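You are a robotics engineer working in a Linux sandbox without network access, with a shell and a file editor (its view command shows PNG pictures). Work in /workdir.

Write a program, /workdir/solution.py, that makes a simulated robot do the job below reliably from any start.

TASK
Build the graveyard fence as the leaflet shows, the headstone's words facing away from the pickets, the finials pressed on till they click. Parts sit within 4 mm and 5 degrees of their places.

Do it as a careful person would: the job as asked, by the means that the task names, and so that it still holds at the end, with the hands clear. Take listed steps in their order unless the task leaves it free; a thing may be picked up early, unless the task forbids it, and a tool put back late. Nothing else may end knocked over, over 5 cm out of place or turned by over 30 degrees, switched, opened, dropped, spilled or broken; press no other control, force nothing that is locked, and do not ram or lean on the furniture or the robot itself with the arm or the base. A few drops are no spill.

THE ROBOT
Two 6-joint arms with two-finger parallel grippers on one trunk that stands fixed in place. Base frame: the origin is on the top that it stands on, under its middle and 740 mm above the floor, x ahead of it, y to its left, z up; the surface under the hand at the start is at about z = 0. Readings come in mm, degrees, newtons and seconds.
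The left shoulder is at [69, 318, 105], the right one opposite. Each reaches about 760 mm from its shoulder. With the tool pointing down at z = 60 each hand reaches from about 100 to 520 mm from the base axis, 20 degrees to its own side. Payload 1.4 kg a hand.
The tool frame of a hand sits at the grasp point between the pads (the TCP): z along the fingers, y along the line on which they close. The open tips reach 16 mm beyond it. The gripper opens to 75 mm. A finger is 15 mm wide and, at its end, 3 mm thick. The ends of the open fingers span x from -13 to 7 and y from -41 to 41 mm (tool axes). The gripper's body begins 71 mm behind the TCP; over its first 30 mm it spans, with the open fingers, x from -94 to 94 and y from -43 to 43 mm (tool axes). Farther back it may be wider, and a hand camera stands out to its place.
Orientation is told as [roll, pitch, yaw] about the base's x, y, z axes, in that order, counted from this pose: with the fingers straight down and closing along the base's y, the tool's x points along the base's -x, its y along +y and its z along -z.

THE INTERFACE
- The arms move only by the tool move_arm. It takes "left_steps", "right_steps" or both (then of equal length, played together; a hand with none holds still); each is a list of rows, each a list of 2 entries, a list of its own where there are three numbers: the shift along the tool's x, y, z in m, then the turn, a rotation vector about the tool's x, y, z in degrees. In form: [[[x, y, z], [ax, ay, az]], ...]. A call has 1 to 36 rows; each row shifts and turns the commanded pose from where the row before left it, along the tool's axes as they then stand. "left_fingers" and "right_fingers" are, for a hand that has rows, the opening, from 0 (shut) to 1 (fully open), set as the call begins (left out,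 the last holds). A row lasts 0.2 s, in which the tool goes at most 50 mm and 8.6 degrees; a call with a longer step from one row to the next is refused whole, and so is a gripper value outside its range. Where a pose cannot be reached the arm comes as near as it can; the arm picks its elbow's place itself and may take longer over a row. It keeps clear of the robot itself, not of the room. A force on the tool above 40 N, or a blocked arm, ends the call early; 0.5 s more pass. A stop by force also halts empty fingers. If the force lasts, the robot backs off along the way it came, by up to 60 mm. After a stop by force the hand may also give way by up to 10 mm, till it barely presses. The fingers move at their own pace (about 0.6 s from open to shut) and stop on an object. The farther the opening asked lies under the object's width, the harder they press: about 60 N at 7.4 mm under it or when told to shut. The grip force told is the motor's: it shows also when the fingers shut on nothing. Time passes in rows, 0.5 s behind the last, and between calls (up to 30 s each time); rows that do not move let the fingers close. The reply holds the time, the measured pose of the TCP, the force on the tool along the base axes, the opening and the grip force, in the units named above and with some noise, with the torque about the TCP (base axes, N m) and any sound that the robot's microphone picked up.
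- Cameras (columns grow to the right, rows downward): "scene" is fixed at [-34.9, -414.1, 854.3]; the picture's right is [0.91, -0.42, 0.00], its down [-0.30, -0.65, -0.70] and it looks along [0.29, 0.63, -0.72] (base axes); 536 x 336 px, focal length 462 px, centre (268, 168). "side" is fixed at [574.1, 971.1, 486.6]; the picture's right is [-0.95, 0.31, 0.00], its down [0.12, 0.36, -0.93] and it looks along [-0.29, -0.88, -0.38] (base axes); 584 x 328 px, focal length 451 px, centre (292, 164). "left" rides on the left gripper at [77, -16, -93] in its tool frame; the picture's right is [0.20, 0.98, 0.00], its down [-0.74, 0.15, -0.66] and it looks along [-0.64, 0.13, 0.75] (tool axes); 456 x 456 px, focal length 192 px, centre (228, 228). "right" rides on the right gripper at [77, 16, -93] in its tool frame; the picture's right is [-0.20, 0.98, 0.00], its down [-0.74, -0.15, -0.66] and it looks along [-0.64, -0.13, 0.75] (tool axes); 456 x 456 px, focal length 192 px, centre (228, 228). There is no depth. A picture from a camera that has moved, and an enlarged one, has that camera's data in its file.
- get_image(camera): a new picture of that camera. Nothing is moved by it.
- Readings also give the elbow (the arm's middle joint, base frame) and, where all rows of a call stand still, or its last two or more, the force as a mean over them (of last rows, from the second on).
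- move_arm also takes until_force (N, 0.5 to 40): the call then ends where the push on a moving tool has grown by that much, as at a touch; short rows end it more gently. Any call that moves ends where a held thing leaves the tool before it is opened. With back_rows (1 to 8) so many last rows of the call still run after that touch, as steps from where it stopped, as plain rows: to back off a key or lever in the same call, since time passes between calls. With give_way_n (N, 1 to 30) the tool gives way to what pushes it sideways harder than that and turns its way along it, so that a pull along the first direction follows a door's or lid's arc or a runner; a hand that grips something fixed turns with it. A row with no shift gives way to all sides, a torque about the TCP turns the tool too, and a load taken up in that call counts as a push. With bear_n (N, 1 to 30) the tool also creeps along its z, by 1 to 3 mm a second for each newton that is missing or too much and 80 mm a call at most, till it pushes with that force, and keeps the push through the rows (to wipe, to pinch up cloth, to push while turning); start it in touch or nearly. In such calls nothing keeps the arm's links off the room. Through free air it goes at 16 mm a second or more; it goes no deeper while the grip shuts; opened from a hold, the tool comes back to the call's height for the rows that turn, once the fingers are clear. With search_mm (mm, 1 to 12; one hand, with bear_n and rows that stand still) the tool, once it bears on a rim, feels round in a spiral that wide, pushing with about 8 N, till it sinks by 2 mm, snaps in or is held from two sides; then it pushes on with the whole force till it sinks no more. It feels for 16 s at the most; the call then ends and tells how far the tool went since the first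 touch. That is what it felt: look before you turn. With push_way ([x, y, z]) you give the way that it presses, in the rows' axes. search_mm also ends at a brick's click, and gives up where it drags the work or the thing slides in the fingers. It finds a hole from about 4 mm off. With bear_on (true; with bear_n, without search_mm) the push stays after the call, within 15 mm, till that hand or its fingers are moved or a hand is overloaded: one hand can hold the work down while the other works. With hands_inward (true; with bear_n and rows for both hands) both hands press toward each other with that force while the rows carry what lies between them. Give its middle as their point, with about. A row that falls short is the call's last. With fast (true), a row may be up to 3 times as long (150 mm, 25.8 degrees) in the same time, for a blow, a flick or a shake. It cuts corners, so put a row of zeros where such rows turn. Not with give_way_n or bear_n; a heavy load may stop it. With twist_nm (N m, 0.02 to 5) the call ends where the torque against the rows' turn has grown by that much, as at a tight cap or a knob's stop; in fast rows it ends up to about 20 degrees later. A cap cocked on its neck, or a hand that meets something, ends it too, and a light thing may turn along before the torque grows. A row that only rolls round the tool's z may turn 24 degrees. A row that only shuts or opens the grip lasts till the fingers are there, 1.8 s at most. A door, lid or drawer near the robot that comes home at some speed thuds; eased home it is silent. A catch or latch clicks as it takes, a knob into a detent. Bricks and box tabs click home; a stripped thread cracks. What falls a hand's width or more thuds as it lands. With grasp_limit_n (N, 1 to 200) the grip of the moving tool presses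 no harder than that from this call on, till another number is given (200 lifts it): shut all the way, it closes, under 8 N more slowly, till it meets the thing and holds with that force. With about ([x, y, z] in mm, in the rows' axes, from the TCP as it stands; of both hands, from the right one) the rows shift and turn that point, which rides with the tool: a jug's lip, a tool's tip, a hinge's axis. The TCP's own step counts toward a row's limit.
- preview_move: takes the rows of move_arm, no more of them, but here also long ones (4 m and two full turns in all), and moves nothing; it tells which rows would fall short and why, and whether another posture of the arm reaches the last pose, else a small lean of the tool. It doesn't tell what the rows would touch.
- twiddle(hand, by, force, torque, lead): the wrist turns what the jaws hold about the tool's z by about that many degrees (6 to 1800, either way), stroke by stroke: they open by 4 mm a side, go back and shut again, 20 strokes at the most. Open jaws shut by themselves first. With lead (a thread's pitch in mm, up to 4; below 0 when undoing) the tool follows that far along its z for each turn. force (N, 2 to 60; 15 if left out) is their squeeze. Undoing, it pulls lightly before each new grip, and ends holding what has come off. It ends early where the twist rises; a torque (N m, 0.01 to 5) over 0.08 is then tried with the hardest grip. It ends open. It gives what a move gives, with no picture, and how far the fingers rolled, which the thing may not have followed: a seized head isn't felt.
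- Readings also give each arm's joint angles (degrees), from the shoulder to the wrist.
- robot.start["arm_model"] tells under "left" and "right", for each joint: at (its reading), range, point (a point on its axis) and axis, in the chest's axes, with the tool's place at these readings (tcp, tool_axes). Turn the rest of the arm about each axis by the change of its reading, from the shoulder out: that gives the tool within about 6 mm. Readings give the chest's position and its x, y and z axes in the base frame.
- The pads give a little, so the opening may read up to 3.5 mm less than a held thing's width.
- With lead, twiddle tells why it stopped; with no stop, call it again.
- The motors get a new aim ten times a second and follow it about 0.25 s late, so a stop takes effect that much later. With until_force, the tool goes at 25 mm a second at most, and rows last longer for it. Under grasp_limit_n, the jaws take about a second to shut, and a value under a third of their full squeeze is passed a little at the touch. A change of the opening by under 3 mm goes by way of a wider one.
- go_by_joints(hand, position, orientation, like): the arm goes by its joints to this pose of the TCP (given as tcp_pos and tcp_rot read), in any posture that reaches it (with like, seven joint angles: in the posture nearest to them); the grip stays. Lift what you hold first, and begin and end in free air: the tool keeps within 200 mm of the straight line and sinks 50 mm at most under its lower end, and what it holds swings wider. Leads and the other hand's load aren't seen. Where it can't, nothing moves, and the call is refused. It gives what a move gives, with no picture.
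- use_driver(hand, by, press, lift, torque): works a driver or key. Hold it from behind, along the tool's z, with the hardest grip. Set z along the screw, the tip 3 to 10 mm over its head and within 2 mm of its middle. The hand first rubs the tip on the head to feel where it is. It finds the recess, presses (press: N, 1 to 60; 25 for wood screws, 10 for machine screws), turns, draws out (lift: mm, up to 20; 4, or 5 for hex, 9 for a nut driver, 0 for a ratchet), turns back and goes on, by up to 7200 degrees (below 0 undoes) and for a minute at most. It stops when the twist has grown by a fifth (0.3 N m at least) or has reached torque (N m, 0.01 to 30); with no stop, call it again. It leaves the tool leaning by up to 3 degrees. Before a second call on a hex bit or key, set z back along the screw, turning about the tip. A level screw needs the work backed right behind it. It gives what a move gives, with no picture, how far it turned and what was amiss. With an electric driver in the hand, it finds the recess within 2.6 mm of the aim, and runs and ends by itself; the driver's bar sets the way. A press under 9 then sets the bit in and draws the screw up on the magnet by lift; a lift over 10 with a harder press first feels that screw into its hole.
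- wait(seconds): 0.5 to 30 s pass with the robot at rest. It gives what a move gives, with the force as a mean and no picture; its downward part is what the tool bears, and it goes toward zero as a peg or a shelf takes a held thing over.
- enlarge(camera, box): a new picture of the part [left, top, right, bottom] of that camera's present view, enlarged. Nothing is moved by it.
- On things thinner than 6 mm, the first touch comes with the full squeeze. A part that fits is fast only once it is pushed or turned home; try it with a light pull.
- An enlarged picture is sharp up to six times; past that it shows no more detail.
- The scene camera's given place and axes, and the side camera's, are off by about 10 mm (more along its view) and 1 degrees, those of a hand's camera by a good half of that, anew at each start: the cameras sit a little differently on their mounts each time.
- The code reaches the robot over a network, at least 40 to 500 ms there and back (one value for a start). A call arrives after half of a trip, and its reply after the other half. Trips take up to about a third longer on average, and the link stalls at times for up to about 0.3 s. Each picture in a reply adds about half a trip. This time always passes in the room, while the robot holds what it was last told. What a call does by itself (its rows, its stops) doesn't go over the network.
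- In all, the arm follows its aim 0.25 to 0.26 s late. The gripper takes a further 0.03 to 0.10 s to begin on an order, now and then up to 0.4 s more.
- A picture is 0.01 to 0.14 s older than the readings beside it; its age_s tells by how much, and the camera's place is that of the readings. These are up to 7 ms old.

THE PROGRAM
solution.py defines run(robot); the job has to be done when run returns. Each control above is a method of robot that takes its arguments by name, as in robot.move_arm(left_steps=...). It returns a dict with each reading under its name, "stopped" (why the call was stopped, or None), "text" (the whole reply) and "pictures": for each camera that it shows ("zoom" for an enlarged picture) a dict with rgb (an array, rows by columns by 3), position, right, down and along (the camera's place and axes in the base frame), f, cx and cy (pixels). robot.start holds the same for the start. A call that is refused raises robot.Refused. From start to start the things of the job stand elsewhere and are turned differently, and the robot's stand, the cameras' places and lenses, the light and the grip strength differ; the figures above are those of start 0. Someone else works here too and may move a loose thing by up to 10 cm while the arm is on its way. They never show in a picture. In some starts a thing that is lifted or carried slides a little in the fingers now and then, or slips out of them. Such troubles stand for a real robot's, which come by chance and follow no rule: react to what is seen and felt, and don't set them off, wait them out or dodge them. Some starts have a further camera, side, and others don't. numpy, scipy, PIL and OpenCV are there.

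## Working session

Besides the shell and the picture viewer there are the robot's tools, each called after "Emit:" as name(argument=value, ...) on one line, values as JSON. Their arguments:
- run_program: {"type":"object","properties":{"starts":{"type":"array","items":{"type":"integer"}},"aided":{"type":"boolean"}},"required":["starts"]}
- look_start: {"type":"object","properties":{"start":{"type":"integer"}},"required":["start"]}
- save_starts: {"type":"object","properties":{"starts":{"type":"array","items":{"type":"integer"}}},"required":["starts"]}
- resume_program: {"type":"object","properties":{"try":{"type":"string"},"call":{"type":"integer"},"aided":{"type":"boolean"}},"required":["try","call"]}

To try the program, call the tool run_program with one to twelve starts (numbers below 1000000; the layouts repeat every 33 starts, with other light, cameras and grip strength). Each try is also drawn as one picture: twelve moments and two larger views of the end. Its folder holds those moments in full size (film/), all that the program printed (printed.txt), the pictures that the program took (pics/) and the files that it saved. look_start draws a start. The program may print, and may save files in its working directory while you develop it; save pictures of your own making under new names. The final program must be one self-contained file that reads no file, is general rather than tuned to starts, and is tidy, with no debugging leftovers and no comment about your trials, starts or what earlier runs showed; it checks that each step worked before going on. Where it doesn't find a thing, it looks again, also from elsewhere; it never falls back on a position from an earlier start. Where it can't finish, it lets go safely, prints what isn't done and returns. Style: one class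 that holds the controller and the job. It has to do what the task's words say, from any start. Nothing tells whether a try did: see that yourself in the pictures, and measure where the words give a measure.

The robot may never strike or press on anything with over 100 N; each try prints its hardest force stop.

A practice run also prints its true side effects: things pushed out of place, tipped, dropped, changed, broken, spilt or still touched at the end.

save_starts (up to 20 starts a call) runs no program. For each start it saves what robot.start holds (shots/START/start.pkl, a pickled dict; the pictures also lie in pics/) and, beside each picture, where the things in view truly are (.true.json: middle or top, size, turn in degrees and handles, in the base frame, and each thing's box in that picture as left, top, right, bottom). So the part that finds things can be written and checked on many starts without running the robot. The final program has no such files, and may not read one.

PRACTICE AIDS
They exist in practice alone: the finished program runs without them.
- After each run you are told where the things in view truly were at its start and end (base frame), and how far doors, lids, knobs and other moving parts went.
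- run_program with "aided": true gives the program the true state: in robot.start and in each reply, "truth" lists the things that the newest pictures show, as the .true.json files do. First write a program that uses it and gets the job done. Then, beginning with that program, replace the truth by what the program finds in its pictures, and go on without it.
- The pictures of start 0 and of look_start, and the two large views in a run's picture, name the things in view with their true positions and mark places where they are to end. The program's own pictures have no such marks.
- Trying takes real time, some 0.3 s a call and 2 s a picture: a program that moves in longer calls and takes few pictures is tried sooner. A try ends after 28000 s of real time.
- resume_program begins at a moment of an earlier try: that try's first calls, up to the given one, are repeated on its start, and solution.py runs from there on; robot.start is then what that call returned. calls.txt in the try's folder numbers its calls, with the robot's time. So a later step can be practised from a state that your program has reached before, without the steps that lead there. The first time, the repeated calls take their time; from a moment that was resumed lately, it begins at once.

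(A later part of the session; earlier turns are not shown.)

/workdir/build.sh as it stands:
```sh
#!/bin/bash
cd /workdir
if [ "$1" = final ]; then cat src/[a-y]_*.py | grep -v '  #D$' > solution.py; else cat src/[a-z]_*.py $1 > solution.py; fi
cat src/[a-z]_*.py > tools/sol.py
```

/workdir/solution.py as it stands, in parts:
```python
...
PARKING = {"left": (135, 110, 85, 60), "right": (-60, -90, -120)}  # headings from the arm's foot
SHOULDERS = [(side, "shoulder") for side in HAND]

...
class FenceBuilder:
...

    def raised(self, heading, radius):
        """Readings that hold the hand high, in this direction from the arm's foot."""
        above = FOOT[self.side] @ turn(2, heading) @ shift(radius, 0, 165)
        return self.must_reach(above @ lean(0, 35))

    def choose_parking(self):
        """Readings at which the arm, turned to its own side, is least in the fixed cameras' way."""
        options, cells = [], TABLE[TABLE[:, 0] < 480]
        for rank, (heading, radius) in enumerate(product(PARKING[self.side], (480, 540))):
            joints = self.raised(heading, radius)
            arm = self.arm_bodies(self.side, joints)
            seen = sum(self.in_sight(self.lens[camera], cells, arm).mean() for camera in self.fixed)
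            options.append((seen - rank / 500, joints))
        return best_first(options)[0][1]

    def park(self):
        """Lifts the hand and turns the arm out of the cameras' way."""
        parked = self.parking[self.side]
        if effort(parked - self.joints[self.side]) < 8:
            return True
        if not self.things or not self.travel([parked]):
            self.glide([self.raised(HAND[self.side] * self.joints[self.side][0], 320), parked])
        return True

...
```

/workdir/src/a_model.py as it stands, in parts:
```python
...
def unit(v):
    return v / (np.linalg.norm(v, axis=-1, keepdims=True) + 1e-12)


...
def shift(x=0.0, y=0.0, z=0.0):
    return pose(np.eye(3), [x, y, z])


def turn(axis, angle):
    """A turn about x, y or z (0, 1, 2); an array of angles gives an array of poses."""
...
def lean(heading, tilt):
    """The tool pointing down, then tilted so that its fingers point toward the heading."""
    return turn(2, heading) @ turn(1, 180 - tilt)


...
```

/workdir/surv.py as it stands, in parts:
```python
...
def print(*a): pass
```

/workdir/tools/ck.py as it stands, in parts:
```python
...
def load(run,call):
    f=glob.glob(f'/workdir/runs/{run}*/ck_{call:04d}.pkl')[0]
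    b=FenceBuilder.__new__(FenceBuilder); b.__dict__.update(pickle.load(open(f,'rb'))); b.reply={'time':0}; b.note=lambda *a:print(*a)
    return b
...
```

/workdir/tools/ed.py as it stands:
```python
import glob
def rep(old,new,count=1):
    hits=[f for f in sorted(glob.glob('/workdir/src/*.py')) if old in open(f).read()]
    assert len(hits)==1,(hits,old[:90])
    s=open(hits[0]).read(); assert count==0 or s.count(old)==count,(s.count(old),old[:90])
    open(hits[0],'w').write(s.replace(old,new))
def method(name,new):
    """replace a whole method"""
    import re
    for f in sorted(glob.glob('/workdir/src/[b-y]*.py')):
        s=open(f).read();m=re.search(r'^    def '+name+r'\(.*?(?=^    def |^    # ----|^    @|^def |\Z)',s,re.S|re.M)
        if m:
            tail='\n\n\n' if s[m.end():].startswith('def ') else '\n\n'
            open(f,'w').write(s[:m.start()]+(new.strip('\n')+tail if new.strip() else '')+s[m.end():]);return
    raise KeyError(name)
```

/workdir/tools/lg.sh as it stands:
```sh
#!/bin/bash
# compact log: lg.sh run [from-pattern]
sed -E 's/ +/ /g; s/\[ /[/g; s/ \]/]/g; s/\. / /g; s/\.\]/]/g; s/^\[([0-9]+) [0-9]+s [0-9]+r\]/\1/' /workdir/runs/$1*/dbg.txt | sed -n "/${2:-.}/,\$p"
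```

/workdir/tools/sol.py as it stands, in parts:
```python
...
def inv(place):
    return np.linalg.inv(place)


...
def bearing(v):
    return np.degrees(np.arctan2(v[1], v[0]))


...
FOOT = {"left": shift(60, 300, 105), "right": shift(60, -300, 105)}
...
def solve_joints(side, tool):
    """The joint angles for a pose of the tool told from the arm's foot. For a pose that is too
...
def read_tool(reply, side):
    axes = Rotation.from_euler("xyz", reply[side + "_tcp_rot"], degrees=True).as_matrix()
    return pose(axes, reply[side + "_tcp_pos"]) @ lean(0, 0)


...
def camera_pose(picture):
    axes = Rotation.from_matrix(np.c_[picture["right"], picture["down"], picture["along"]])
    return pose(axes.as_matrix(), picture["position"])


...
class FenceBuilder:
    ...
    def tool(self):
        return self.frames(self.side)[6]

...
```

```bash
cd /workdir && cat > /tmp/t42.py <<'E'
import sys,json,glob,os,pickle
import numpy as np
import sol as S
np.set_printoptions(precision=1,suppress=True,linewidth=200)
st=pickle.load(open('/workdir/shots/623/start.pkl','rb'))
M=S.inv(S.read_tool(st,'left'))@S.camera_pose(st['pictures']['left']); print(M[:3,3], st['left_joint angles'], S.solve_joints('left',S.inv(S.FOOT['left'])@S.read_tool(st,'left')))
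for d in ('038_start623','040_start623'):
    fs=sorted(glob.glob('/workdir/runs/'+d+'/pics/*left*.json'))
    for f in fs:
        p=json.load(open(f)); tool=S.inv(S.FOOT['left'])@S.camera_pose(p)@S.inv(M)
        q=S.solve_joints('left',tool)
        if q[2]<45: print(d,os.path.basename(f),tool[:3,3],q)
E
tools/py /tmp/t42.py; tools/lg.sh 040_start623 | grep -E "settle|lower|line|travel|preview|=====|MISHAP" | cut -c1-140 | head -120
```

```text
[ 78.7 -15.7 -92.8] [-62.4, 22.7, 0.0, 86.6, 72.7, 90.5, -61.2] [-62.4  22.7  86.6  72.8  90.5 -61.1]
038_start623 395_left.json [ 49.6 536.6 192.6] [-84.8  43.5  13.8  70.4  89.8   0.5]
040_start623 346_left.json [ 44.1 531.3 184.5] [-85.2  33.6  34.4  60.   90.1   0. ]
040_start623 498_left.json [ 46.7 531.6 189.6] [-85.   35.   30.9  61.8  90.1   0.3]
10 travel [10.7 1.3 91.1 81.7 64.9 -76.9] 1
13 travel [-4.6 -8.1 92.2 81.9 93.7 36.3] 1
16 travel [17.1 -8.8 99.9 81.6 88.7 65.1] 1
19 travel [-85 36.5 32.1 61.6 90 0] 1
31 ===== stone
32 travel [48.7 17.4 82.3 61.4 77.5 -41.3] 1
44 settle 1.2 [-21 6 -26 21 -13 -6] [-11 3 -13 11 -6 -3]
51 travel [28 -29 128.7 67.5 74 -61.2] 4
54 line 10.8 [-2.3 0.5 35.9 -0.3 0.2 -0.1] inhand [0.8 -0.1 -1.5 -0.7 -0.9 0.5]
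59 line 2.2 [-1.3 0.8 21.1 0.2 0.2 0] inhand [1.3 -0.1 -2.4 -0.6 -0.8 0.6]
61 settle 2.5 [-16 -25 -39 9 -12 -24] [-19 -9 -32 15 -12 -15]
63 settle 1.3 [5 -11 -4 -20 15 16] [-16 -15 -34 5 -5 -7]
66 line 2.4 [-2.3 0.3 18.2 -0 0.5 0] inhand [1.3 -0.1 -2.6 -0.5 -0.9 0.6]
68 settle 1.6 [-3 -13 -14 -11 14 13] [-17 -22 -41 -0 2 -0]
71 line 2.7 [-2.5 -0.4 17.6 0.1 0.5 -0.2] inhand [1.3 -0.1 -2.6 -0.4 -0.9 0.6]
73 settle 0.4 [16 15 -2 -9 7 10] [-9 -14 -42 -5 5 5]
78 lower 2.5 [1 0.4 5.1 0.1 -0.2 0.1] [0.6, 0.7, -0.9] 12.9
80 lower -4 [0.4 0.3 0.6 0.2 -0.2 -0.1] [-0.4, -0.4, 4.3] 12.9
86 ===== tall 0
86 travel [-28.1 -32.8 117.7 53.7 88.7 1.2] 5
97 settle 2.0 [-9 -5 36 5 -6 31] [-14 -17 -24 -2 2 20]
99 settle 1.1 [13 -5 20 2 6 10] [-7 -19 -14 -1 6 25]
106 travel [31.6 -36.9 117.3 57.1 88.7 0.6] 2
109 line 12.1 [1.6 1 56.8 0.3 -0.4 1.7] inhand [1.7 0.3 -0.1 -0.3 0.7 -1.2]
113 settle 2.0 [-13 19 -16 -23 -23 -38] [-14 -10 -22 -12 -6 6]
115 settle 0.9 [5 -7 -3 -11 -4 -17] [-11 -13 -23 -18 -8 -2]
118 line 1.9 [-0.6 -1.7 35.9 0.2 -0.3 0.2] inhand [2.3 0.3 -0.7 -0.6 -0.1 -1.4]
120 lower 21 [-0.4 -0.2 23.6 0.1 -0 -0] [0.7, -0.4, -0.2] 14.8
122 lower -4 [-0.1 0.1 -0.4 0.2 -0.2 0.1] [-0.1, -0.1, 0.7] 14.8
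128 ===== tall 1
128 travel [-42.3 -26 114.4 50.6 81.8 -9.8] 8
139 settle 0.8 [-10 8 8 5 -18 15] [-16 -9 -20 -15 -17 5]
146 travel [21.9 -41 118.1 61.9 99.8 16.8] 2
149 line 14.3 [0.5 8.4 56 1.1 -0.1 1.7] inhand [2 0.2 1.8 -0.8 1.7 -1.3]
153 settle 1.1 [1 -7 1 -18 6 -7] [-16 -12 -19 -24 -14 2]
156 line 2.8 [-0.3 -2.7 37.2 0 -0.3 -0.2] inhand [2.3 0.2 1.3 -0.9 1.1 -1.3]
158 settle 0.6 [-20 12 -1 -11 -33 -26] [-26 -6 -19 -30 -30 -11]
161 line 0.6 [-0.1 0.4 37.5 0.2 -0.2 1] inhand [2.4 0.2 1.4 -1.3 1 -1.8]
163 lower 21 [0 0.1 23.2 0.1 -0.2 0.2] [-0.1, -1.5, 0.1] 14.8
165 lower -4 [-0.2 0.5 -1.1 0.2 -0.4 -0] [-1.2, -0.4, 2.4] 14.8
171 ===== short 1
171 travel [-35.3 -33.1 113.9 68 92.2 8.1] 3
187 travel [40.9 -20.5 105.9 62.4 79.4 -17.9] 3
190 line 13.3 [2.7 4.2 57.4 0.9 0 -0.1] inhand [-0.1 0.5 2.4 0.6 1.3 0.1]
195 line 3.9 [2.9 -2.3 37.7 0.4 -0.7 -1.1] inhand [1 0.5 1 0.8 0.5 0.8]
197 settle 1.9 [5 -8 -9 37 21 10] [-23 -10 -24 -11 -20 -6]
199 settle 1.0 [0 -32 -2 -2 -4 8] [-23 -26 -25 -12 -22 -2]
202 line 1.1 [0.1 -0.9 35.8 -0.2 0.2 0.1] inhand [1 0.5 0.9 0.6 0.4 0.7]
204 lower 21 [-0.1 0.3 21 -0.1 0 0.2] [-0.4, -0.1, -0.2] 14.4
206 lower -4 [-0.2 0.6 -0 0 -0 0] [-0.4, -1.2, 2.6] 14.4
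212 ===== short 0
212 travel [-51.1 -35.1 118.7 54.7 85.2 -4.7] 2
222 settle 1.2 [1 24 -28 55 -1 -17] [-22 -14 -39 15 -22 -10]
229 travel [-23.5 -37.3 116.6 69.6 58.8 -47.4] 2
232 line 9.8 [4.4 -6.1 47.4 -1.2 -0.1 -1.1] inhand [0.4 0.5 0.1 0.7 2.1 0.6]
236 settle 0.3 [-12 19 -7 3 -13 -14] [-28 -4 -42 17 -29 -17]
239 line 1.5 [0.4 -0.9 38.3 0.9 -0.7 -1.6] inhand [1.8 0.5 -1.9 1.6 0.9 1.9]
241 lower 21 [0.6 -0.3 21.9 0.2 0 -0.7] [0.2, 0.6, 0.3] 14.4
243 lower -4 [-0.1 -0 -0.7 0.2 0.2 0.3] [-1.1, -0.1, 2.4] 14.4
249 ===== rail
249 travel [17.3 -4.4 118.2 56.8 79.9 -70.9] 2
260 settle 1.5 [20 -45 6 28 11 18] [-18 -26 -39 31 -23 -9]
267 travel [28.5 -20.8 98 84.1 81 -61.6] 3
270 line 13.7 [-1.1 -0.3 91.3 -3.5 -7.4 0.4] inhand [0.1 0 -1.8 0.1 -0.1 -0]
274 settle 0.8 [-4 -5 2 -15 9 -9] [-20 -29 -38 23 -19 -13]
277 line 2.7 [-2.4 0.1 71.7 -0.7 -1.7 -0.1] inhand [0.2 -0 -2 -0.1 -0.1 -0]
279 settle 0.7 [12 5 3 -15 17 17] [-14 -26 -37 16 -10 -5]
282 line 1.6 [-1.3 -0.3 72.2 -0.8 -1.8 -0] inhand [0.2 -0 -1.9 -0.2 -0.1 -0]
284 lower 56 [-0.5 0.9 57.1 0.1 -0.1 0.1] [-0.6, -0.8, 0.0] 30.8
286 lower 26 [0.2 -0.6 26.4 0.1 0.2 -0] [0.2, -0.7, 0.0] 30.8
288 lower -4 [0.5 -0.1 0.3 -0 0.1 0] [1.2, 0.3, 1.9] 30.8
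294 travel [39.3 -22.2 98.7 82.2 98.6 36.7] 1
298 travel [-85 36.5 32.1 61.6 90 0] 1
304 ===== stone
304 ===== tall 0
304 ===== tall 1
304 ===== short 1
304 ===== short 0
304 ===== rail
304 ===== finial 0
304 travel [65.6 -22.2 133.1 37.7 76.6 -23.1] 7
320 travel [42.7 -22.7 107.9 59.6 86.1 -3.5] 2
323 line 12.2 [-5.9 -1.7 36.3 -0.8 1.2 -0.4] inhand [-1.2 0.2 1 0 1.5 -0.4]
326 line 1.9 [-1.2 0.4 21.2 0.1 0.4 0.4] inhand [-1.1 0.2 0.8 0 1.3 -0.5]
328 lower 3 [0.2 0.1 4.8 0.1 0 0.2] [0.1, -0.6, 0.9] 22.0
330 lower -4 [-0.3 1.3 -0.2 0.1 0.1 0.1] [-1.4, -0.8, 2.9] 22.0
336 ===== finial 1
336 travel [58.9 -34.7 137.6 62.2 70.6 -65.3] 2
351 travel [-6.4 -26.5 108 73.4 86.1 -5.8] 3
354 line 10.4 [1.7 3.6 34.9 0.5 -0.8 -0.1] inhand [0.9 0.1 1.6 -0.2 0.7 0.1]
357 line 1.0 [-0.2 0.1 20.5 0.2 -0.2 0.3] inhand [0.9 0.1 1.7 -0.1 0.9 0]
359 lower 3 [0.1 0.4 5.6 0.1 -0.1 0.1] [0.4, -0.3, 0.8] 21.7
361 lower -4 [0.3 1.2 -0.8 -0.1 -0.1 -0] [-0.2, -0.2, 0.3] 21.7
367 ===== finial 2
367 travel [-5.8 0.3 115 40.8 67.7 -48.2] 2
381 travel [29.7 -26.5 101.8 70.5 84.9 -7.3] 2
384 line 14.2 [1.9 -1.9 42 -0.6 -0.8 -0.5] inhand [0.4 0.3 3 0.8 1.2 -0.7]
388 settle 1.4 [5 7 43 -36 -5 2] [-12 -23 -15 -2 -12 -4]
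390 line 3.2 [-2.7 0.5 21.5 -0.2 -0.4 -0.8] inhand [1.1 0.2 2.1 0.9 0.9 -0.5]
392 settle 1.2 [12 -18 -27 15 17 35] [-6 -32 -29 6 -4 14]
394 line 1.2 [-0.4 -0.2 17.4 0.2 0.2 -1] inhand [1.2 0.2 2.1 1 0.8 -0.4]
396 lower 3 [-0.7 0.7 4.8 -0 -0.1 -0.3] [0.9, -0.5, 0.2] 21.7
398 lower -4 [-1.9 1.2 -0.6 -0.1 -0 -0.1] [-0.4, -0.4, 1.4] 21.7
404 ===== finial 3
404 travel [32.5 14 99.4 35 77.2 -21.8] 3
415 settle 0.9 [-7 -2 -2 22 -2 -2] [-9 -33 -30 17 -5 13]
420 travel [10.1 -31 104.6 72.9 80 -15.4] 2
423 line 12.8 [0 -1.7 39.8 -0.9 -1.1 0.5] inhand [-0.7 0.3 0.6 0.2 1.3 -0.1]
426 line 3.0 [-2.5 1.3 18.6 0.5 0.7 0.8] inhand [-0.6 0.3 0.6 0.2 1.5 -0.1]
428 settle 0.5 [-10 -9 4 6 -12 -23] [-14 -37 -28 20 -11 1]
429 line 0.9 [-0.5 -0.6 19.5 0 -0 0.5] inhand [-0.6 0.3 0.6 0.3 1.4 -0.1]
431 lower 3 [-0.2 1.3 5.3 0.1 -0.1 0.5] [0.0, -0.7, 1.5] 21.7
433 lower -4 [-2.4 1.3 -1.3 0 -0.2 0.1] [-1.6, 0.3, 2.0] 21.7
439 travel [57.9 -31.8 92.3 82.5 98.9 19.1] 2
443 travel [-85 36.5 32.1 61.6 90 0] 1
```

```bash
cd /workdir && for d in 038_start623 040_start623; do awk '{c=substr($4,1,1); if($4=="go_by_joints")c="J"; printf "%s", (c=="g"?"i":c); if($1%50==0) printf " |%d %ds\n",$1,$2}' runs/$d/calls.txt; echo; done; for d in runs/03[678]*; do echo -n "$(basename $d):$(awk '{printf "%s", substr($4,1,1)}' $d/calls.txt | grep -o 'pmpmpmpm' | wc -l) "; done; cat > /tmp/t43.py <<'E'
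import sys,json,glob,os,pickle
import numpy as np
import sol as S
np.set_printoptions(precision=1,suppress=True,linewidth=200)
for d in sorted(glob.glob('/workdir/runs/03[5678]*')):
    fs=sorted(glob.glob(d+'/pics/*left*.json')); out=[]
    for f in fs[1:]:
        p=json.load(open(f)); c=S.inv(S.FOOT['left'])@S.camera_pose(p)
        if np.hypot(*c[:2,3])>330 and c[2,3]>170 and S.bearing(c[:3,3])>55: out.append(np.array([np.hypot(*c[:2,3]),c[2,3],S.bearing(c[:3,3]),np.degrees(np.arcsin(c[2,2]))]))
    print(os.path.basename(d),*out)
E
tools/py /tmp/t43.py
```

```text
mmieieeeeepmipmipmipmiieeeeeeeeepmmieempmipmmpmmie |50 106s
epmipmieepmieepmmipmpmieepmieepmieepmmipmieepmpmie |100 187s
epmpmmmmieepmieempmipmmpmmieepmipmpmpmieepmieepmpm |150 277s
mmmieepmieempmipmpmpmmpmmieepmipmpmpmieepmieepmpmm |200 368s
mmieepmieempmimpmmieepmipmpmpmpmieepmieepmpmmmmiee |250 452s
pmiempmipmpmpmmpmmieepmipmieepmieepmpmmmmieepmieem |300 541s
pmpmipmmpmmieepmipmpmieepmieepmpmpmmmmieepmiipmmi
mmieieeeeepmipmipmipmiieeeeeeeeepmmieempmipmmpmmie |50 103s
epmipmieepmpmieepmieepmieepmpmmmmieepmieempmipmpmm |100 191s
pmmieepmipmpmpmieepmpmmmmieepmieempmipmmpmmieepmip |150 278s
mpmieepmieepmpmmmmieepmieempmimpmmieepmipmieepmpmi |200 366s
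eepmpmmmmieepmiempmipmmpmmieepmipmpmieepmpmmmmieep |250 454s
mieempmipmmpmmieepmipmpmieepmieepmpmpmmmmieepmiipm |300 548s
mieepmmieempmimpmmiepmipmipmpmmmmieepmieempmimpmmi |350 641s
epmipmipmpmmmmieepmieempmimpmmipmipmpmiepmiepmpmmm |400 732s
mieepmieempmipmmpmmipmipmipmipmpmmmmieepmiipmmiee
036_start600:0 036_start601:4 036_start602:5 036_start603:4 036_start604:1 036_start605:0 036_start606:2 036_start608:3 036_start611:0 036_start612:0 036_start614:5 036_start617:3 037_start607:0 037_start609:0 037_start610:0 037_start613:0 037_start615:1 037_start616:0 037_start627:1 037_start628:2 037_start629:1 037_start630:4 037_start631:0 038_start618:1 038_start619:0 038_start620:1 038_start621:2 038_start622:1 038_start623:1 038_start624:3 038_start625:2 038_start626:2 038_start632:2 035_start465 [367.7 198.6 132.7  -6.2] [369.  192.8 133.1  -7.6]
035_start481 [361.4 197.6 133.   -7.8] [358.2 197.4 133.   -8.4]
035_start486 [352.6 197.5 132.1  -9.4] [356.3 195.3 131.   -9.1]
035_start487 [421.1 170.4 133.4   0.9]
035_start488 [419.  179.2 132.    1.8] [421.3 173.4 131.3   1.5]
035_start489 [414.3 174.7  83.    0.8] [418.3 170.9  83.4   0.5]
035_start490 [363.7 195.2 132.7  -7.6] [362.9 192.2 132.6  -8.6]
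035_start491 [348.3 202.9  82.3  -9.8] [353.2 200.2  82.4  -8.8]
035_start492 [414.9 178.9 132.2   1.4] [417.2 175.3 132.9   1.3]
035_start493 [417.3 173.5  83.    1.1] [422.1 170.7  82.7   1.3]
035_start494 [358.  191.3  57.9  -9.1] [358.7 195.   58.4  -8.6]
035_start500 [361.4 195.2  81.5  -8.6] [364.6 198.1  80.4  -8.1]
036_start600 [356.2 194.8  57.2  -9.1] [357.9 196.2  56.4  -8.9]
036_start601 [417.3 175.8 132.5   1.5] [420.4 178.  131.1   2.4]
036_start602 [362.7 195.5  81.8  -8.1] [362.3 197.7  80.3  -8. ]
036_start603 [362.5 191.6  57.8  -9.6] [364.5 194.1  57.5  -8.9]
036_start604 [359.4 194.5  83.1  -8.8] [356.8 189.3  83.3 -10. ]
036_start605 [353.2 195.   57.6  -9.5] [356.  196.   57.7  -9.3]
036_start606 [362.  194.4  81.7  -8.8] [357.1 191.4  82.5  -9.6]
036_start608 [411.6 171.5 133.8   0.6]
036_start611 [359.6 195.3  57.3  -9.3] [360.2 196.8  57.5  -9. ]
036_start612 [362.3 193.9 132.8  -7.8] [351.  196.4 133.1  -8.8]
036_start614 [422.3 177.8 132.4   2.5]
036_start617 [413.1 174.3 133.6   1.1] [413.7 172.8 133.3   0.7]
037_start607 [363.6 195.5 108.3  -7.6] [357.7 193.9 108.7  -9.2]
037_start609 [359.7 196.3 132.6  -8.6] [357.9 192.2 133.1  -9.7]
037_start610 [353.6 191.7  58.  -10.1] [355.8 193.5  58.1  -9.3]
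037_start613 [355.  193.2  83.   -9.7] [364.6 191.   82.7  -8.8]
037_start615 [413.1 173.4 133.2   0.6] [414.8 175.3 133.1   0.8]
037_start616 [359.1 194.5  58.   -8.7] [355.3 192.   58.1  -9.6]
037_start627 [356.8 199.5 133.   -8.1] [359.1 196.6 133.4  -8.9]
037_start628 [356.3 188.6  82.8 -10. ] [363.5 192.8  83.5  -8.6]
037_start629 [359.3 194.8  83.1  -8.6] [353.4 190.7  84.2 -10. ]
037_start630 [344.2 195.3  59.1 -10.5] [355.6 196.8  57.9  -9. ]
037_start631 [357.1 196.8  83.   -8.8] [354.2 195.1  82.6  -9.1]
038_start618 [358.  195.8 132.6  -9. ] [362.7 194.2 133.4  -8.8]
038_start619 [361.6 196.7  57.7  -8.2] [358.3 195.9  57.6  -9.3]
038_start620 [359.9 194.4 132.5  -9.2] [360.  193.5 131.7 -10. ]
038_start621 [355.  195.5  83.   -9.1] [359.1 196.   83.1  -9.1]
038_start622 [367.3 190.6 108.1  -9.7] [372.9 190.7 108.4  -7.5]
038_start623 [417.7 187.3  82.5   2.6]
038_start624 [362.1 197.2  83.2  -8.6] [355.5 196.2  82.7  -9.8]
038_start625 [354.4 194.1  57.5 -10.8] [358.4 191.3  57.2  -9.8]
038_start626 [367.6 194.3  56.9  -8.1] [361.  194.2  57.4  -9.2]
038_start632 [358.3 195.6  80.8  -9. ] [359.9 196.5  80.8  -9. ]
```

```bash
cd /workdir && cat > /tmp/res.py <<'E'
def run(robot):
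    def tell(tag, r):
        print(tag, r["left_joint angles"], solve_joints("left", inv(FOOT["left"]) @ read_tool(r, "left")), r["left_tcp_pos"], r["left_tcp_rot"], r["stopped"], r["text"][:0], "reach" in r["text"])
    r = robot.wait(seconds=1); tell("wait", r)
    T = read_tool(r, "left"); out = unit(np.r_[T[:2, 3] - [60, 300], 0]) * 0.7 + [0, 0, 0.7]
    d = (T[:3, :3].T @ out / 1000)
    for k in (-5, -5, -10, -20, 40, 10, 10, -20, -20, -20):
        r = robot.move_arm(left_steps=[[(d * k / 4).tolist(), [0, 0, 0]]] * 4); tell(k, r)
        if "reach" in r["text"]: print(r["text"][:300])
E
./build.sh /tmp/res.py
```

```text
(no output)
```

Emit:
resume_program(try="038_start623", call=349)

```text
start 623: the program ran to its end; ended at 655 s after 11 calls; force stops 0; side effects: none; picture: runs/041_start623/film.png
truly, at the start (base frame, mm): short picket middle [222.0, 453.0, 74.0], turned -90.0 degrees; tall picket middle [278.0, 453.0, 89.0], turned -90.0 degrees; tall picket middle [278.0, 397.0, 89.0], turned -90.0 degrees; short picket middle [222.0, 397.0, 74.0], turned -90.0 degrees; fence cross rail middle [325.0, 237.0, 6.0], turned -88.0 degrees; small headstone middle [330.0, 15.0, 44.0], turned -90.0 degrees; finial middle [413.0, 66.0, 24.0], turned -175.0 degrees; finial middle [401.0, 298.0, 24.0], turned 28.0 degrees; finial middle [146.0, 170.0, 24.0], turned -136.0 degrees; finial middle [168.0, 72.0, 24.0], turned 92.0 degrees; bat body middle [257.0, -335.0, 42.0], turned -180.0 degrees; bat leaflet middle [614.0, -335.0, 133.0], turned -90.0 degrees; bat head middle [312.0, -123.0, 25.0], turned -150.0 degrees; right bat wing middle [234.0, -176.0, 8.0], turned 180.0 degrees
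truly, at the end (base frame, mm): short picket middle [256.0, 310.0, 80.0], turned -164.0 degrees; tall picket middle [256.0, 250.0, 95.0], turned -126.0 degrees; tall picket middle [256.0, 190.0, 95.0], turned -151.0 degrees; short picket middle [256.0, 130.0, 80.0], turned 151.0 degrees; fence cross rail middle [256.0, 221.0, 116.0], turned -90.0 degrees; small headstone middle [216.0, 220.0, 50.0], turned -90.0 degrees; finial middle [413.0, 66.0, 24.0], turned -175.0 degrees; finial middle [401.0, 298.0, 24.0], turned 28.0 degrees; finial middle [146.0, 170.0, 24.0], turned -136.0 degrees; finial middle [168.0, 72.0, 24.0], turned 92.0 degrees
wait [-84.8, 41.6, 0.0, 18.2, 68.4, 89.8, 0.5] [-84.8  41.1  19.1  67.9  89.8   0.5] [109.5, 836.1, 294.2] [-0.8, -51.8, 85.6] None  False
-5 [-84.7, 38.5, 0.0, 32.0, 61.9, 89.8, 0.4] [-84.7  38.6  31.6  62.2  89.8   0.5] [110.8, 840.4, 256.1] [-0.7, -47.6, 85.4] None  False
-5 [-84.7, 35.5, 0.0, 37.7, 58.1, 89.8, 0.4] [-84.7  35.4  37.8  58.   89.8   0.4] [111.1, 839.5, 257.1] [-0.7, -48.8, 85.3] None  False
-10 [-84.8, 30.9, 0.0, 46.4, 53.9, 89.7, 0.4] [-84.8  30.9  46.3  54.   89.7   0.3] [109.6, 830.9, 252.7] [-0.7, -48.8, 85.3] None  False
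-20 [-84.9, 24.7, 0.0, 59.0, 47.4, 89.6, 0.3] [-84.9  24.8  58.9  47.5  89.6   0.3] [107.8, 817.1, 240.0] [-0.7, -48.8, 85.3] None  False
40 [-84.6, 37.9, 0.0, 27.3, 60.8, 89.8, 0.4] [-84.6  38.2  26.8  61.1  89.8   0.5] [112.2, 845.6, 293.4] [-0.8, -53.9, 85.4] None  False
10 [-84.6, 42.0, 0.0, 18.8, 65.9, 89.8, 0.4] [-84.6  41.6  19.8  65.4  89.8   0.4] [112.6, 845.1, 293.3] [-0.8, -53.2, 85.3] None  True
time: 648.2
left_tcp_pos: [112.6, 845.1, 293.3]
left_tcp_rot: [-0.8, -53.2, 85.3]
left_wrist_force: [-0.9, -1.6, -0.4]
left_ft_torque: [0.06, 0.0, 0.03]
left_width: 74.9
left_finger_force: 0.3
left_joint angles: [-84.6, 42.0, 0.0, 18.8, 65.9, 89.8, 0.4]
left_elbow: [79.0, 496.1, 301.0]
left hand out
10 [-84.6, 42.1, 0.0, 18.8, 66.0, 89.8, 0.4] [-84.6  42.2  18.4  66.2  89.8   0.4] [112.7, 844.9, 293.3] [-0.8, -53.1, 85.3] None  True
time: 649.5
left_tcp_pos: [112.7, 844.9, 293.3]
left_tcp_rot: [-0.8, -53.1, 85.3]
left_wrist_force: [0.6, -2.4, -1.1]
left_ft_torque: [0.09, 0.01, 0.02]
left_width: 74.9
left_finger_force: 0.1
left_joint angles: [-84.6, 42.1, 0.0, 18.8, 66.0, 89.8, 0.4]
left_elbow: [79.0, 496.1, 301.0]
left hand out
-20 [-84.7, 31.6, 0.0, 44.6, 55.2, 89.7, 0.4] [-84.7  31.6  44.7  55.2  89.8   0.4] [110.4, 830.8, 253.8] [-0.7, -48.5, 85.3] None  False
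-20 [-84.8, 25.4, 0.0, 57.6, 48.3, 89.6, 0.3] [-84.8  25.5  57.5  48.3  89.6   0.3] [108.5, 818.5, 241.3] [-0.7, -48.7, 85.2] None  False
-20 [-84.9, 20.3, 0.0, 67.8, 43.0, 89.5, 0.2] [-84.8  20.4  67.7  43.1  89.6   0.2] [107.0, 804.7, 229.7] [-0.7, -48.9, 85.2] None  False
```

```bash
cd /workdir && cat > /tmp/t41.py <<'E'
import numpy as np, sol as S
np.set_printoptions(precision=1,suppress=True,linewidth=200)
for rad,h in ((480,165),(490,165),(500,165),(530,165),(540,165),(480,150),(540,150)):
  for t in (35,42,45,50,55,58):
    q=S.solve_joints('left',S.turn(2,85)@S.shift(rad,0,h)@S.lean(0,t)); q=q-S.SAG*np.array([0,-.4,0,-.1,0,0])*-1
    e=np.radians(q[2])-np.arctan2(60,245); f=np.hypot(245,60)
    if q[2]>24: print(rad,h,t,q,round(264+f-np.sqrt(264**2+f*f+2*264*f*np.cos(e)),1))
E
tools/py /tmp/t41.py
```

```text
480 165 42 [-85.   26.9  43.2  67.2  90.   -0. ] 16.9
480 165 45 [-85.   21.9  52.5  59.8  90.   -0. ] 29.3
480 165 50 [-85.   15.5  64.7  49.1  90.   -0. ] 50.1
480 165 55 [-85.   10.3  74.7  39.3  90.   -0. ] 71.3
480 165 58 [-85.    7.6  80.1  33.6  90.   -0. ] 84.0
490 165 42 [-85.   30.9  36.6  69.7  90.   -0. ] 10.2
490 165 45 [-85.   25.1  47.8  61.4  90.   -0. ] 22.6
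490 165 50 [-85.   18.1  61.2  50.   90.   -0. ] 43.5
490 165 55 [-85.   12.7  71.8  39.8  90.   -0. ] 64.7
490 165 58 [-85.    9.9  77.4  34.   90.   -0. ] 77.5
500 165 42 [-85.   36.5  27.   73.9  90.   -0. ] 3.4
500 165 45 [-85.   28.7  42.2  63.4  90.   -0. ] 15.8
500 165 50 [-85.   20.9  57.3  51.1  90.   -0. ] 36.8
500 165 55 [-85.   15.1  68.6  40.5  90.   -0. ] 58.0
500 165 58 [-85.   12.2  74.5  34.5  90.   -0. ] 70.8
530 165 50 [-85.   30.7  42.4  56.2  90.   -0. ] 16.1
530 165 55 [-85.   23.2  57.6  43.5  90.   -0. ] 37.3
530 165 58 [-85.   19.7  64.7  36.9  90.   -0. ] 50.1
540 165 50 [-85.   35.1  35.1  59.1  90.   -0. ] 8.9
540 165 55 [-85.   26.2  53.2  45.   90.   -0. ] 30.2
540 165 58 [-85.   22.5  60.9  38.   90.   -0. ] 43.0
480 150 42 [-85.   23.9  51.7  61.7  90.   -0. ] 28.0
480 150 45 [-85.   19.8  59.4  55.1  90.   -0. ] 40.4
480 150 50 [-85.   14.   70.2  45.   90.   -0. ] 61.4
480 150 55 [-85.    9.3  79.5  35.5  90.   -0. ] 82.6
480 150 58 [-85.    6.7  84.5  30.   90.   -0. ] 95.4
540 150 50 [-85.   31.4  45.2  52.8  90.   -0. ] 19.2
540 150 55 [-85.   24.4  59.5  40.4  90.   -0. ] 40.6
540 150 58 [-85.   21.1  66.3  33.8  90.   -0. ] 53.3
```

```bash
cd /workdir && cat > /tmp/e1.py <<'E'
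from ed import *
rep('''    def raised(self, heading, radius):
''','''    def raised(self, heading, radius=320, tilt=35):
''')
rep('''above @ lean(0, 35))''','''above @ lean(0, tilt))''')
rep('''        for rank, (heading, radius) in enumerate(product(PARKING[self.side], (480, 540))):
            joints = self.raised(heading, radius)
''','''        for rank, (heading, stance) in enumerate(product(PARKING[self.side], STANCES)):
            joints = self.raised(heading, *stance)
''')
rep('''self.joints[self.side][0], 320), parked])''','''self.joints[self.side][0]), parked])''')
rep('''SHOULDERS = [(side''','''STANCES = ((500, 45), (530, 50))  # a parked hand's reach and tilt, with the elbow well bent
SHOULDERS = [(side''')
E
tools/py /tmp/e1.py; ./build.sh final; awk 'length>100' solution.py; tail -14 tools/t17.py; (time timeout 560 tools/py t17.py 1) 2>&1 | cut -c1-170 | tail -40
```

```text
    b.glide=lambda way,pace=0,opening=None: go(way[-1],opening)
    b.shake=lambda q,*a: go(q)
    b.allowed=lambda p:True; b.look=b.confirm=b.inspect=lambda *a:{}
    def cg(): b.width[b.side]=b.grip['width']
    b.check_grip=cg
    def lower(seat,h,c):
        b.must_reach(shift(z=h)@seat@inv(b.state[b.held])); go(b.must_reach(shift(z=max(h,0))@seat@inv(b.state[b.held]))); return max(h,0)
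    b.lower=lower; b.press=lambda s:b.clicked.add(b.held); b.back_off=lambda:0
    t0=time.time(); b.work(); u=b.undone()
    import builtins; builtins.print(s,seed,'FAIL' if u else 'ok',u or '',b.state['left','zero'].round().astype(int)[1:4],'; '.join(dict.fromkeys(log))[:230],f'{time.time()-t0:.0f}s',flush=True)
for seed in map(int,sys.argv[1].split(',')):
    for s in (map(int,sys.argv[2:]) if sys.argv[2:] else range(33)):
        try: trial(s,seed)
        except FileNotFoundError: print(s,'no data')
0 1 ok  [-3 -1 -3] mv rail[391. 332.]; R finial 2 l8 32s
1 1 ok  [3 0 1] mv rail[362. 398.] 18s
2 1 ok  [-5  1  5] mv finial 0[ 358. -216.] 12s
3 1 ok  [-1 -3  2] mv finial 1[140. -28.] 12s
4 1 ok  [1 0 1] mv rail[432. 220.] 20s
5 1 ok  [-3 -2  2] mv rail[351. 395.]; R finial 2 l18; R finial 3 l18 28s
6 1 ok  [ 0  1 -3] mv rail[189. 534.]; R finial 0 l6 23s
7 1 ok  [-6 -1 -2] mv rail[370. 109.]; R finial 2 l13 25s
8 1 ok  [-1  3  1] mv rail[316. 243.]; R rail l1 28s
9 1 ok  [-4  1  4] mv finial 3[ 111. -174.] 10s
10 1 ok  [0 3 1] mv finial 2[174. 202.] 17s
11 1 ok  [2 1 4] mv finial 2[238. -85.] 11s
12 1 ok  [1 0 3] mv finial 1[ 89. 129.] 12s
13 1 ok  [ 0 -3  2] mv finial 2[313.  82.]; R finial 2 l18 33s
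14 1 ok  [ 0 -1 -3] mv finial 3[224.  54.]; R finial 1 l17 35s
15 1 ok  [-2  1 -3] mv rail[391. 320.] 21s
16 1 ok  [-2  3  2] mv rail[446.  69.]; R finial 1 l6 34s
17 1 ok  [ 1 -2  0] mv rail[153. 275.]; R rail l-3; !there is no way to set rail down 50s
18 1 ok  [-1  0  4] mv rail[360. 426.]; R finial 1 l16 29s
19 1 ok  [ 3  2 -3] mv finial 1[516. -13.] 16s
20 1 ok  [-2 -1  0] mv finial 2[192.  68.]; R finial 1 l11 30s
21 1 ok  [-3  2  1] mv finial 1[152.  63.] 12s
22 1 ok  [-2 -3  3] mv rail[468. 254.] 13s

real	9m20.004s
user	0m0.003s
sys	0m0.002s
```

```bash
cd /workdir && ./build.sh final && cp solution.py final_v4.py && md5sum solution.py && grep -cE 'note\(|checkpoint|self\.rated|self\.show\(|heard\(|open\(|truth' solution.py
```

```text
e7831fd722cd72caf635b7ea84e9ad13  solution.py
0
```

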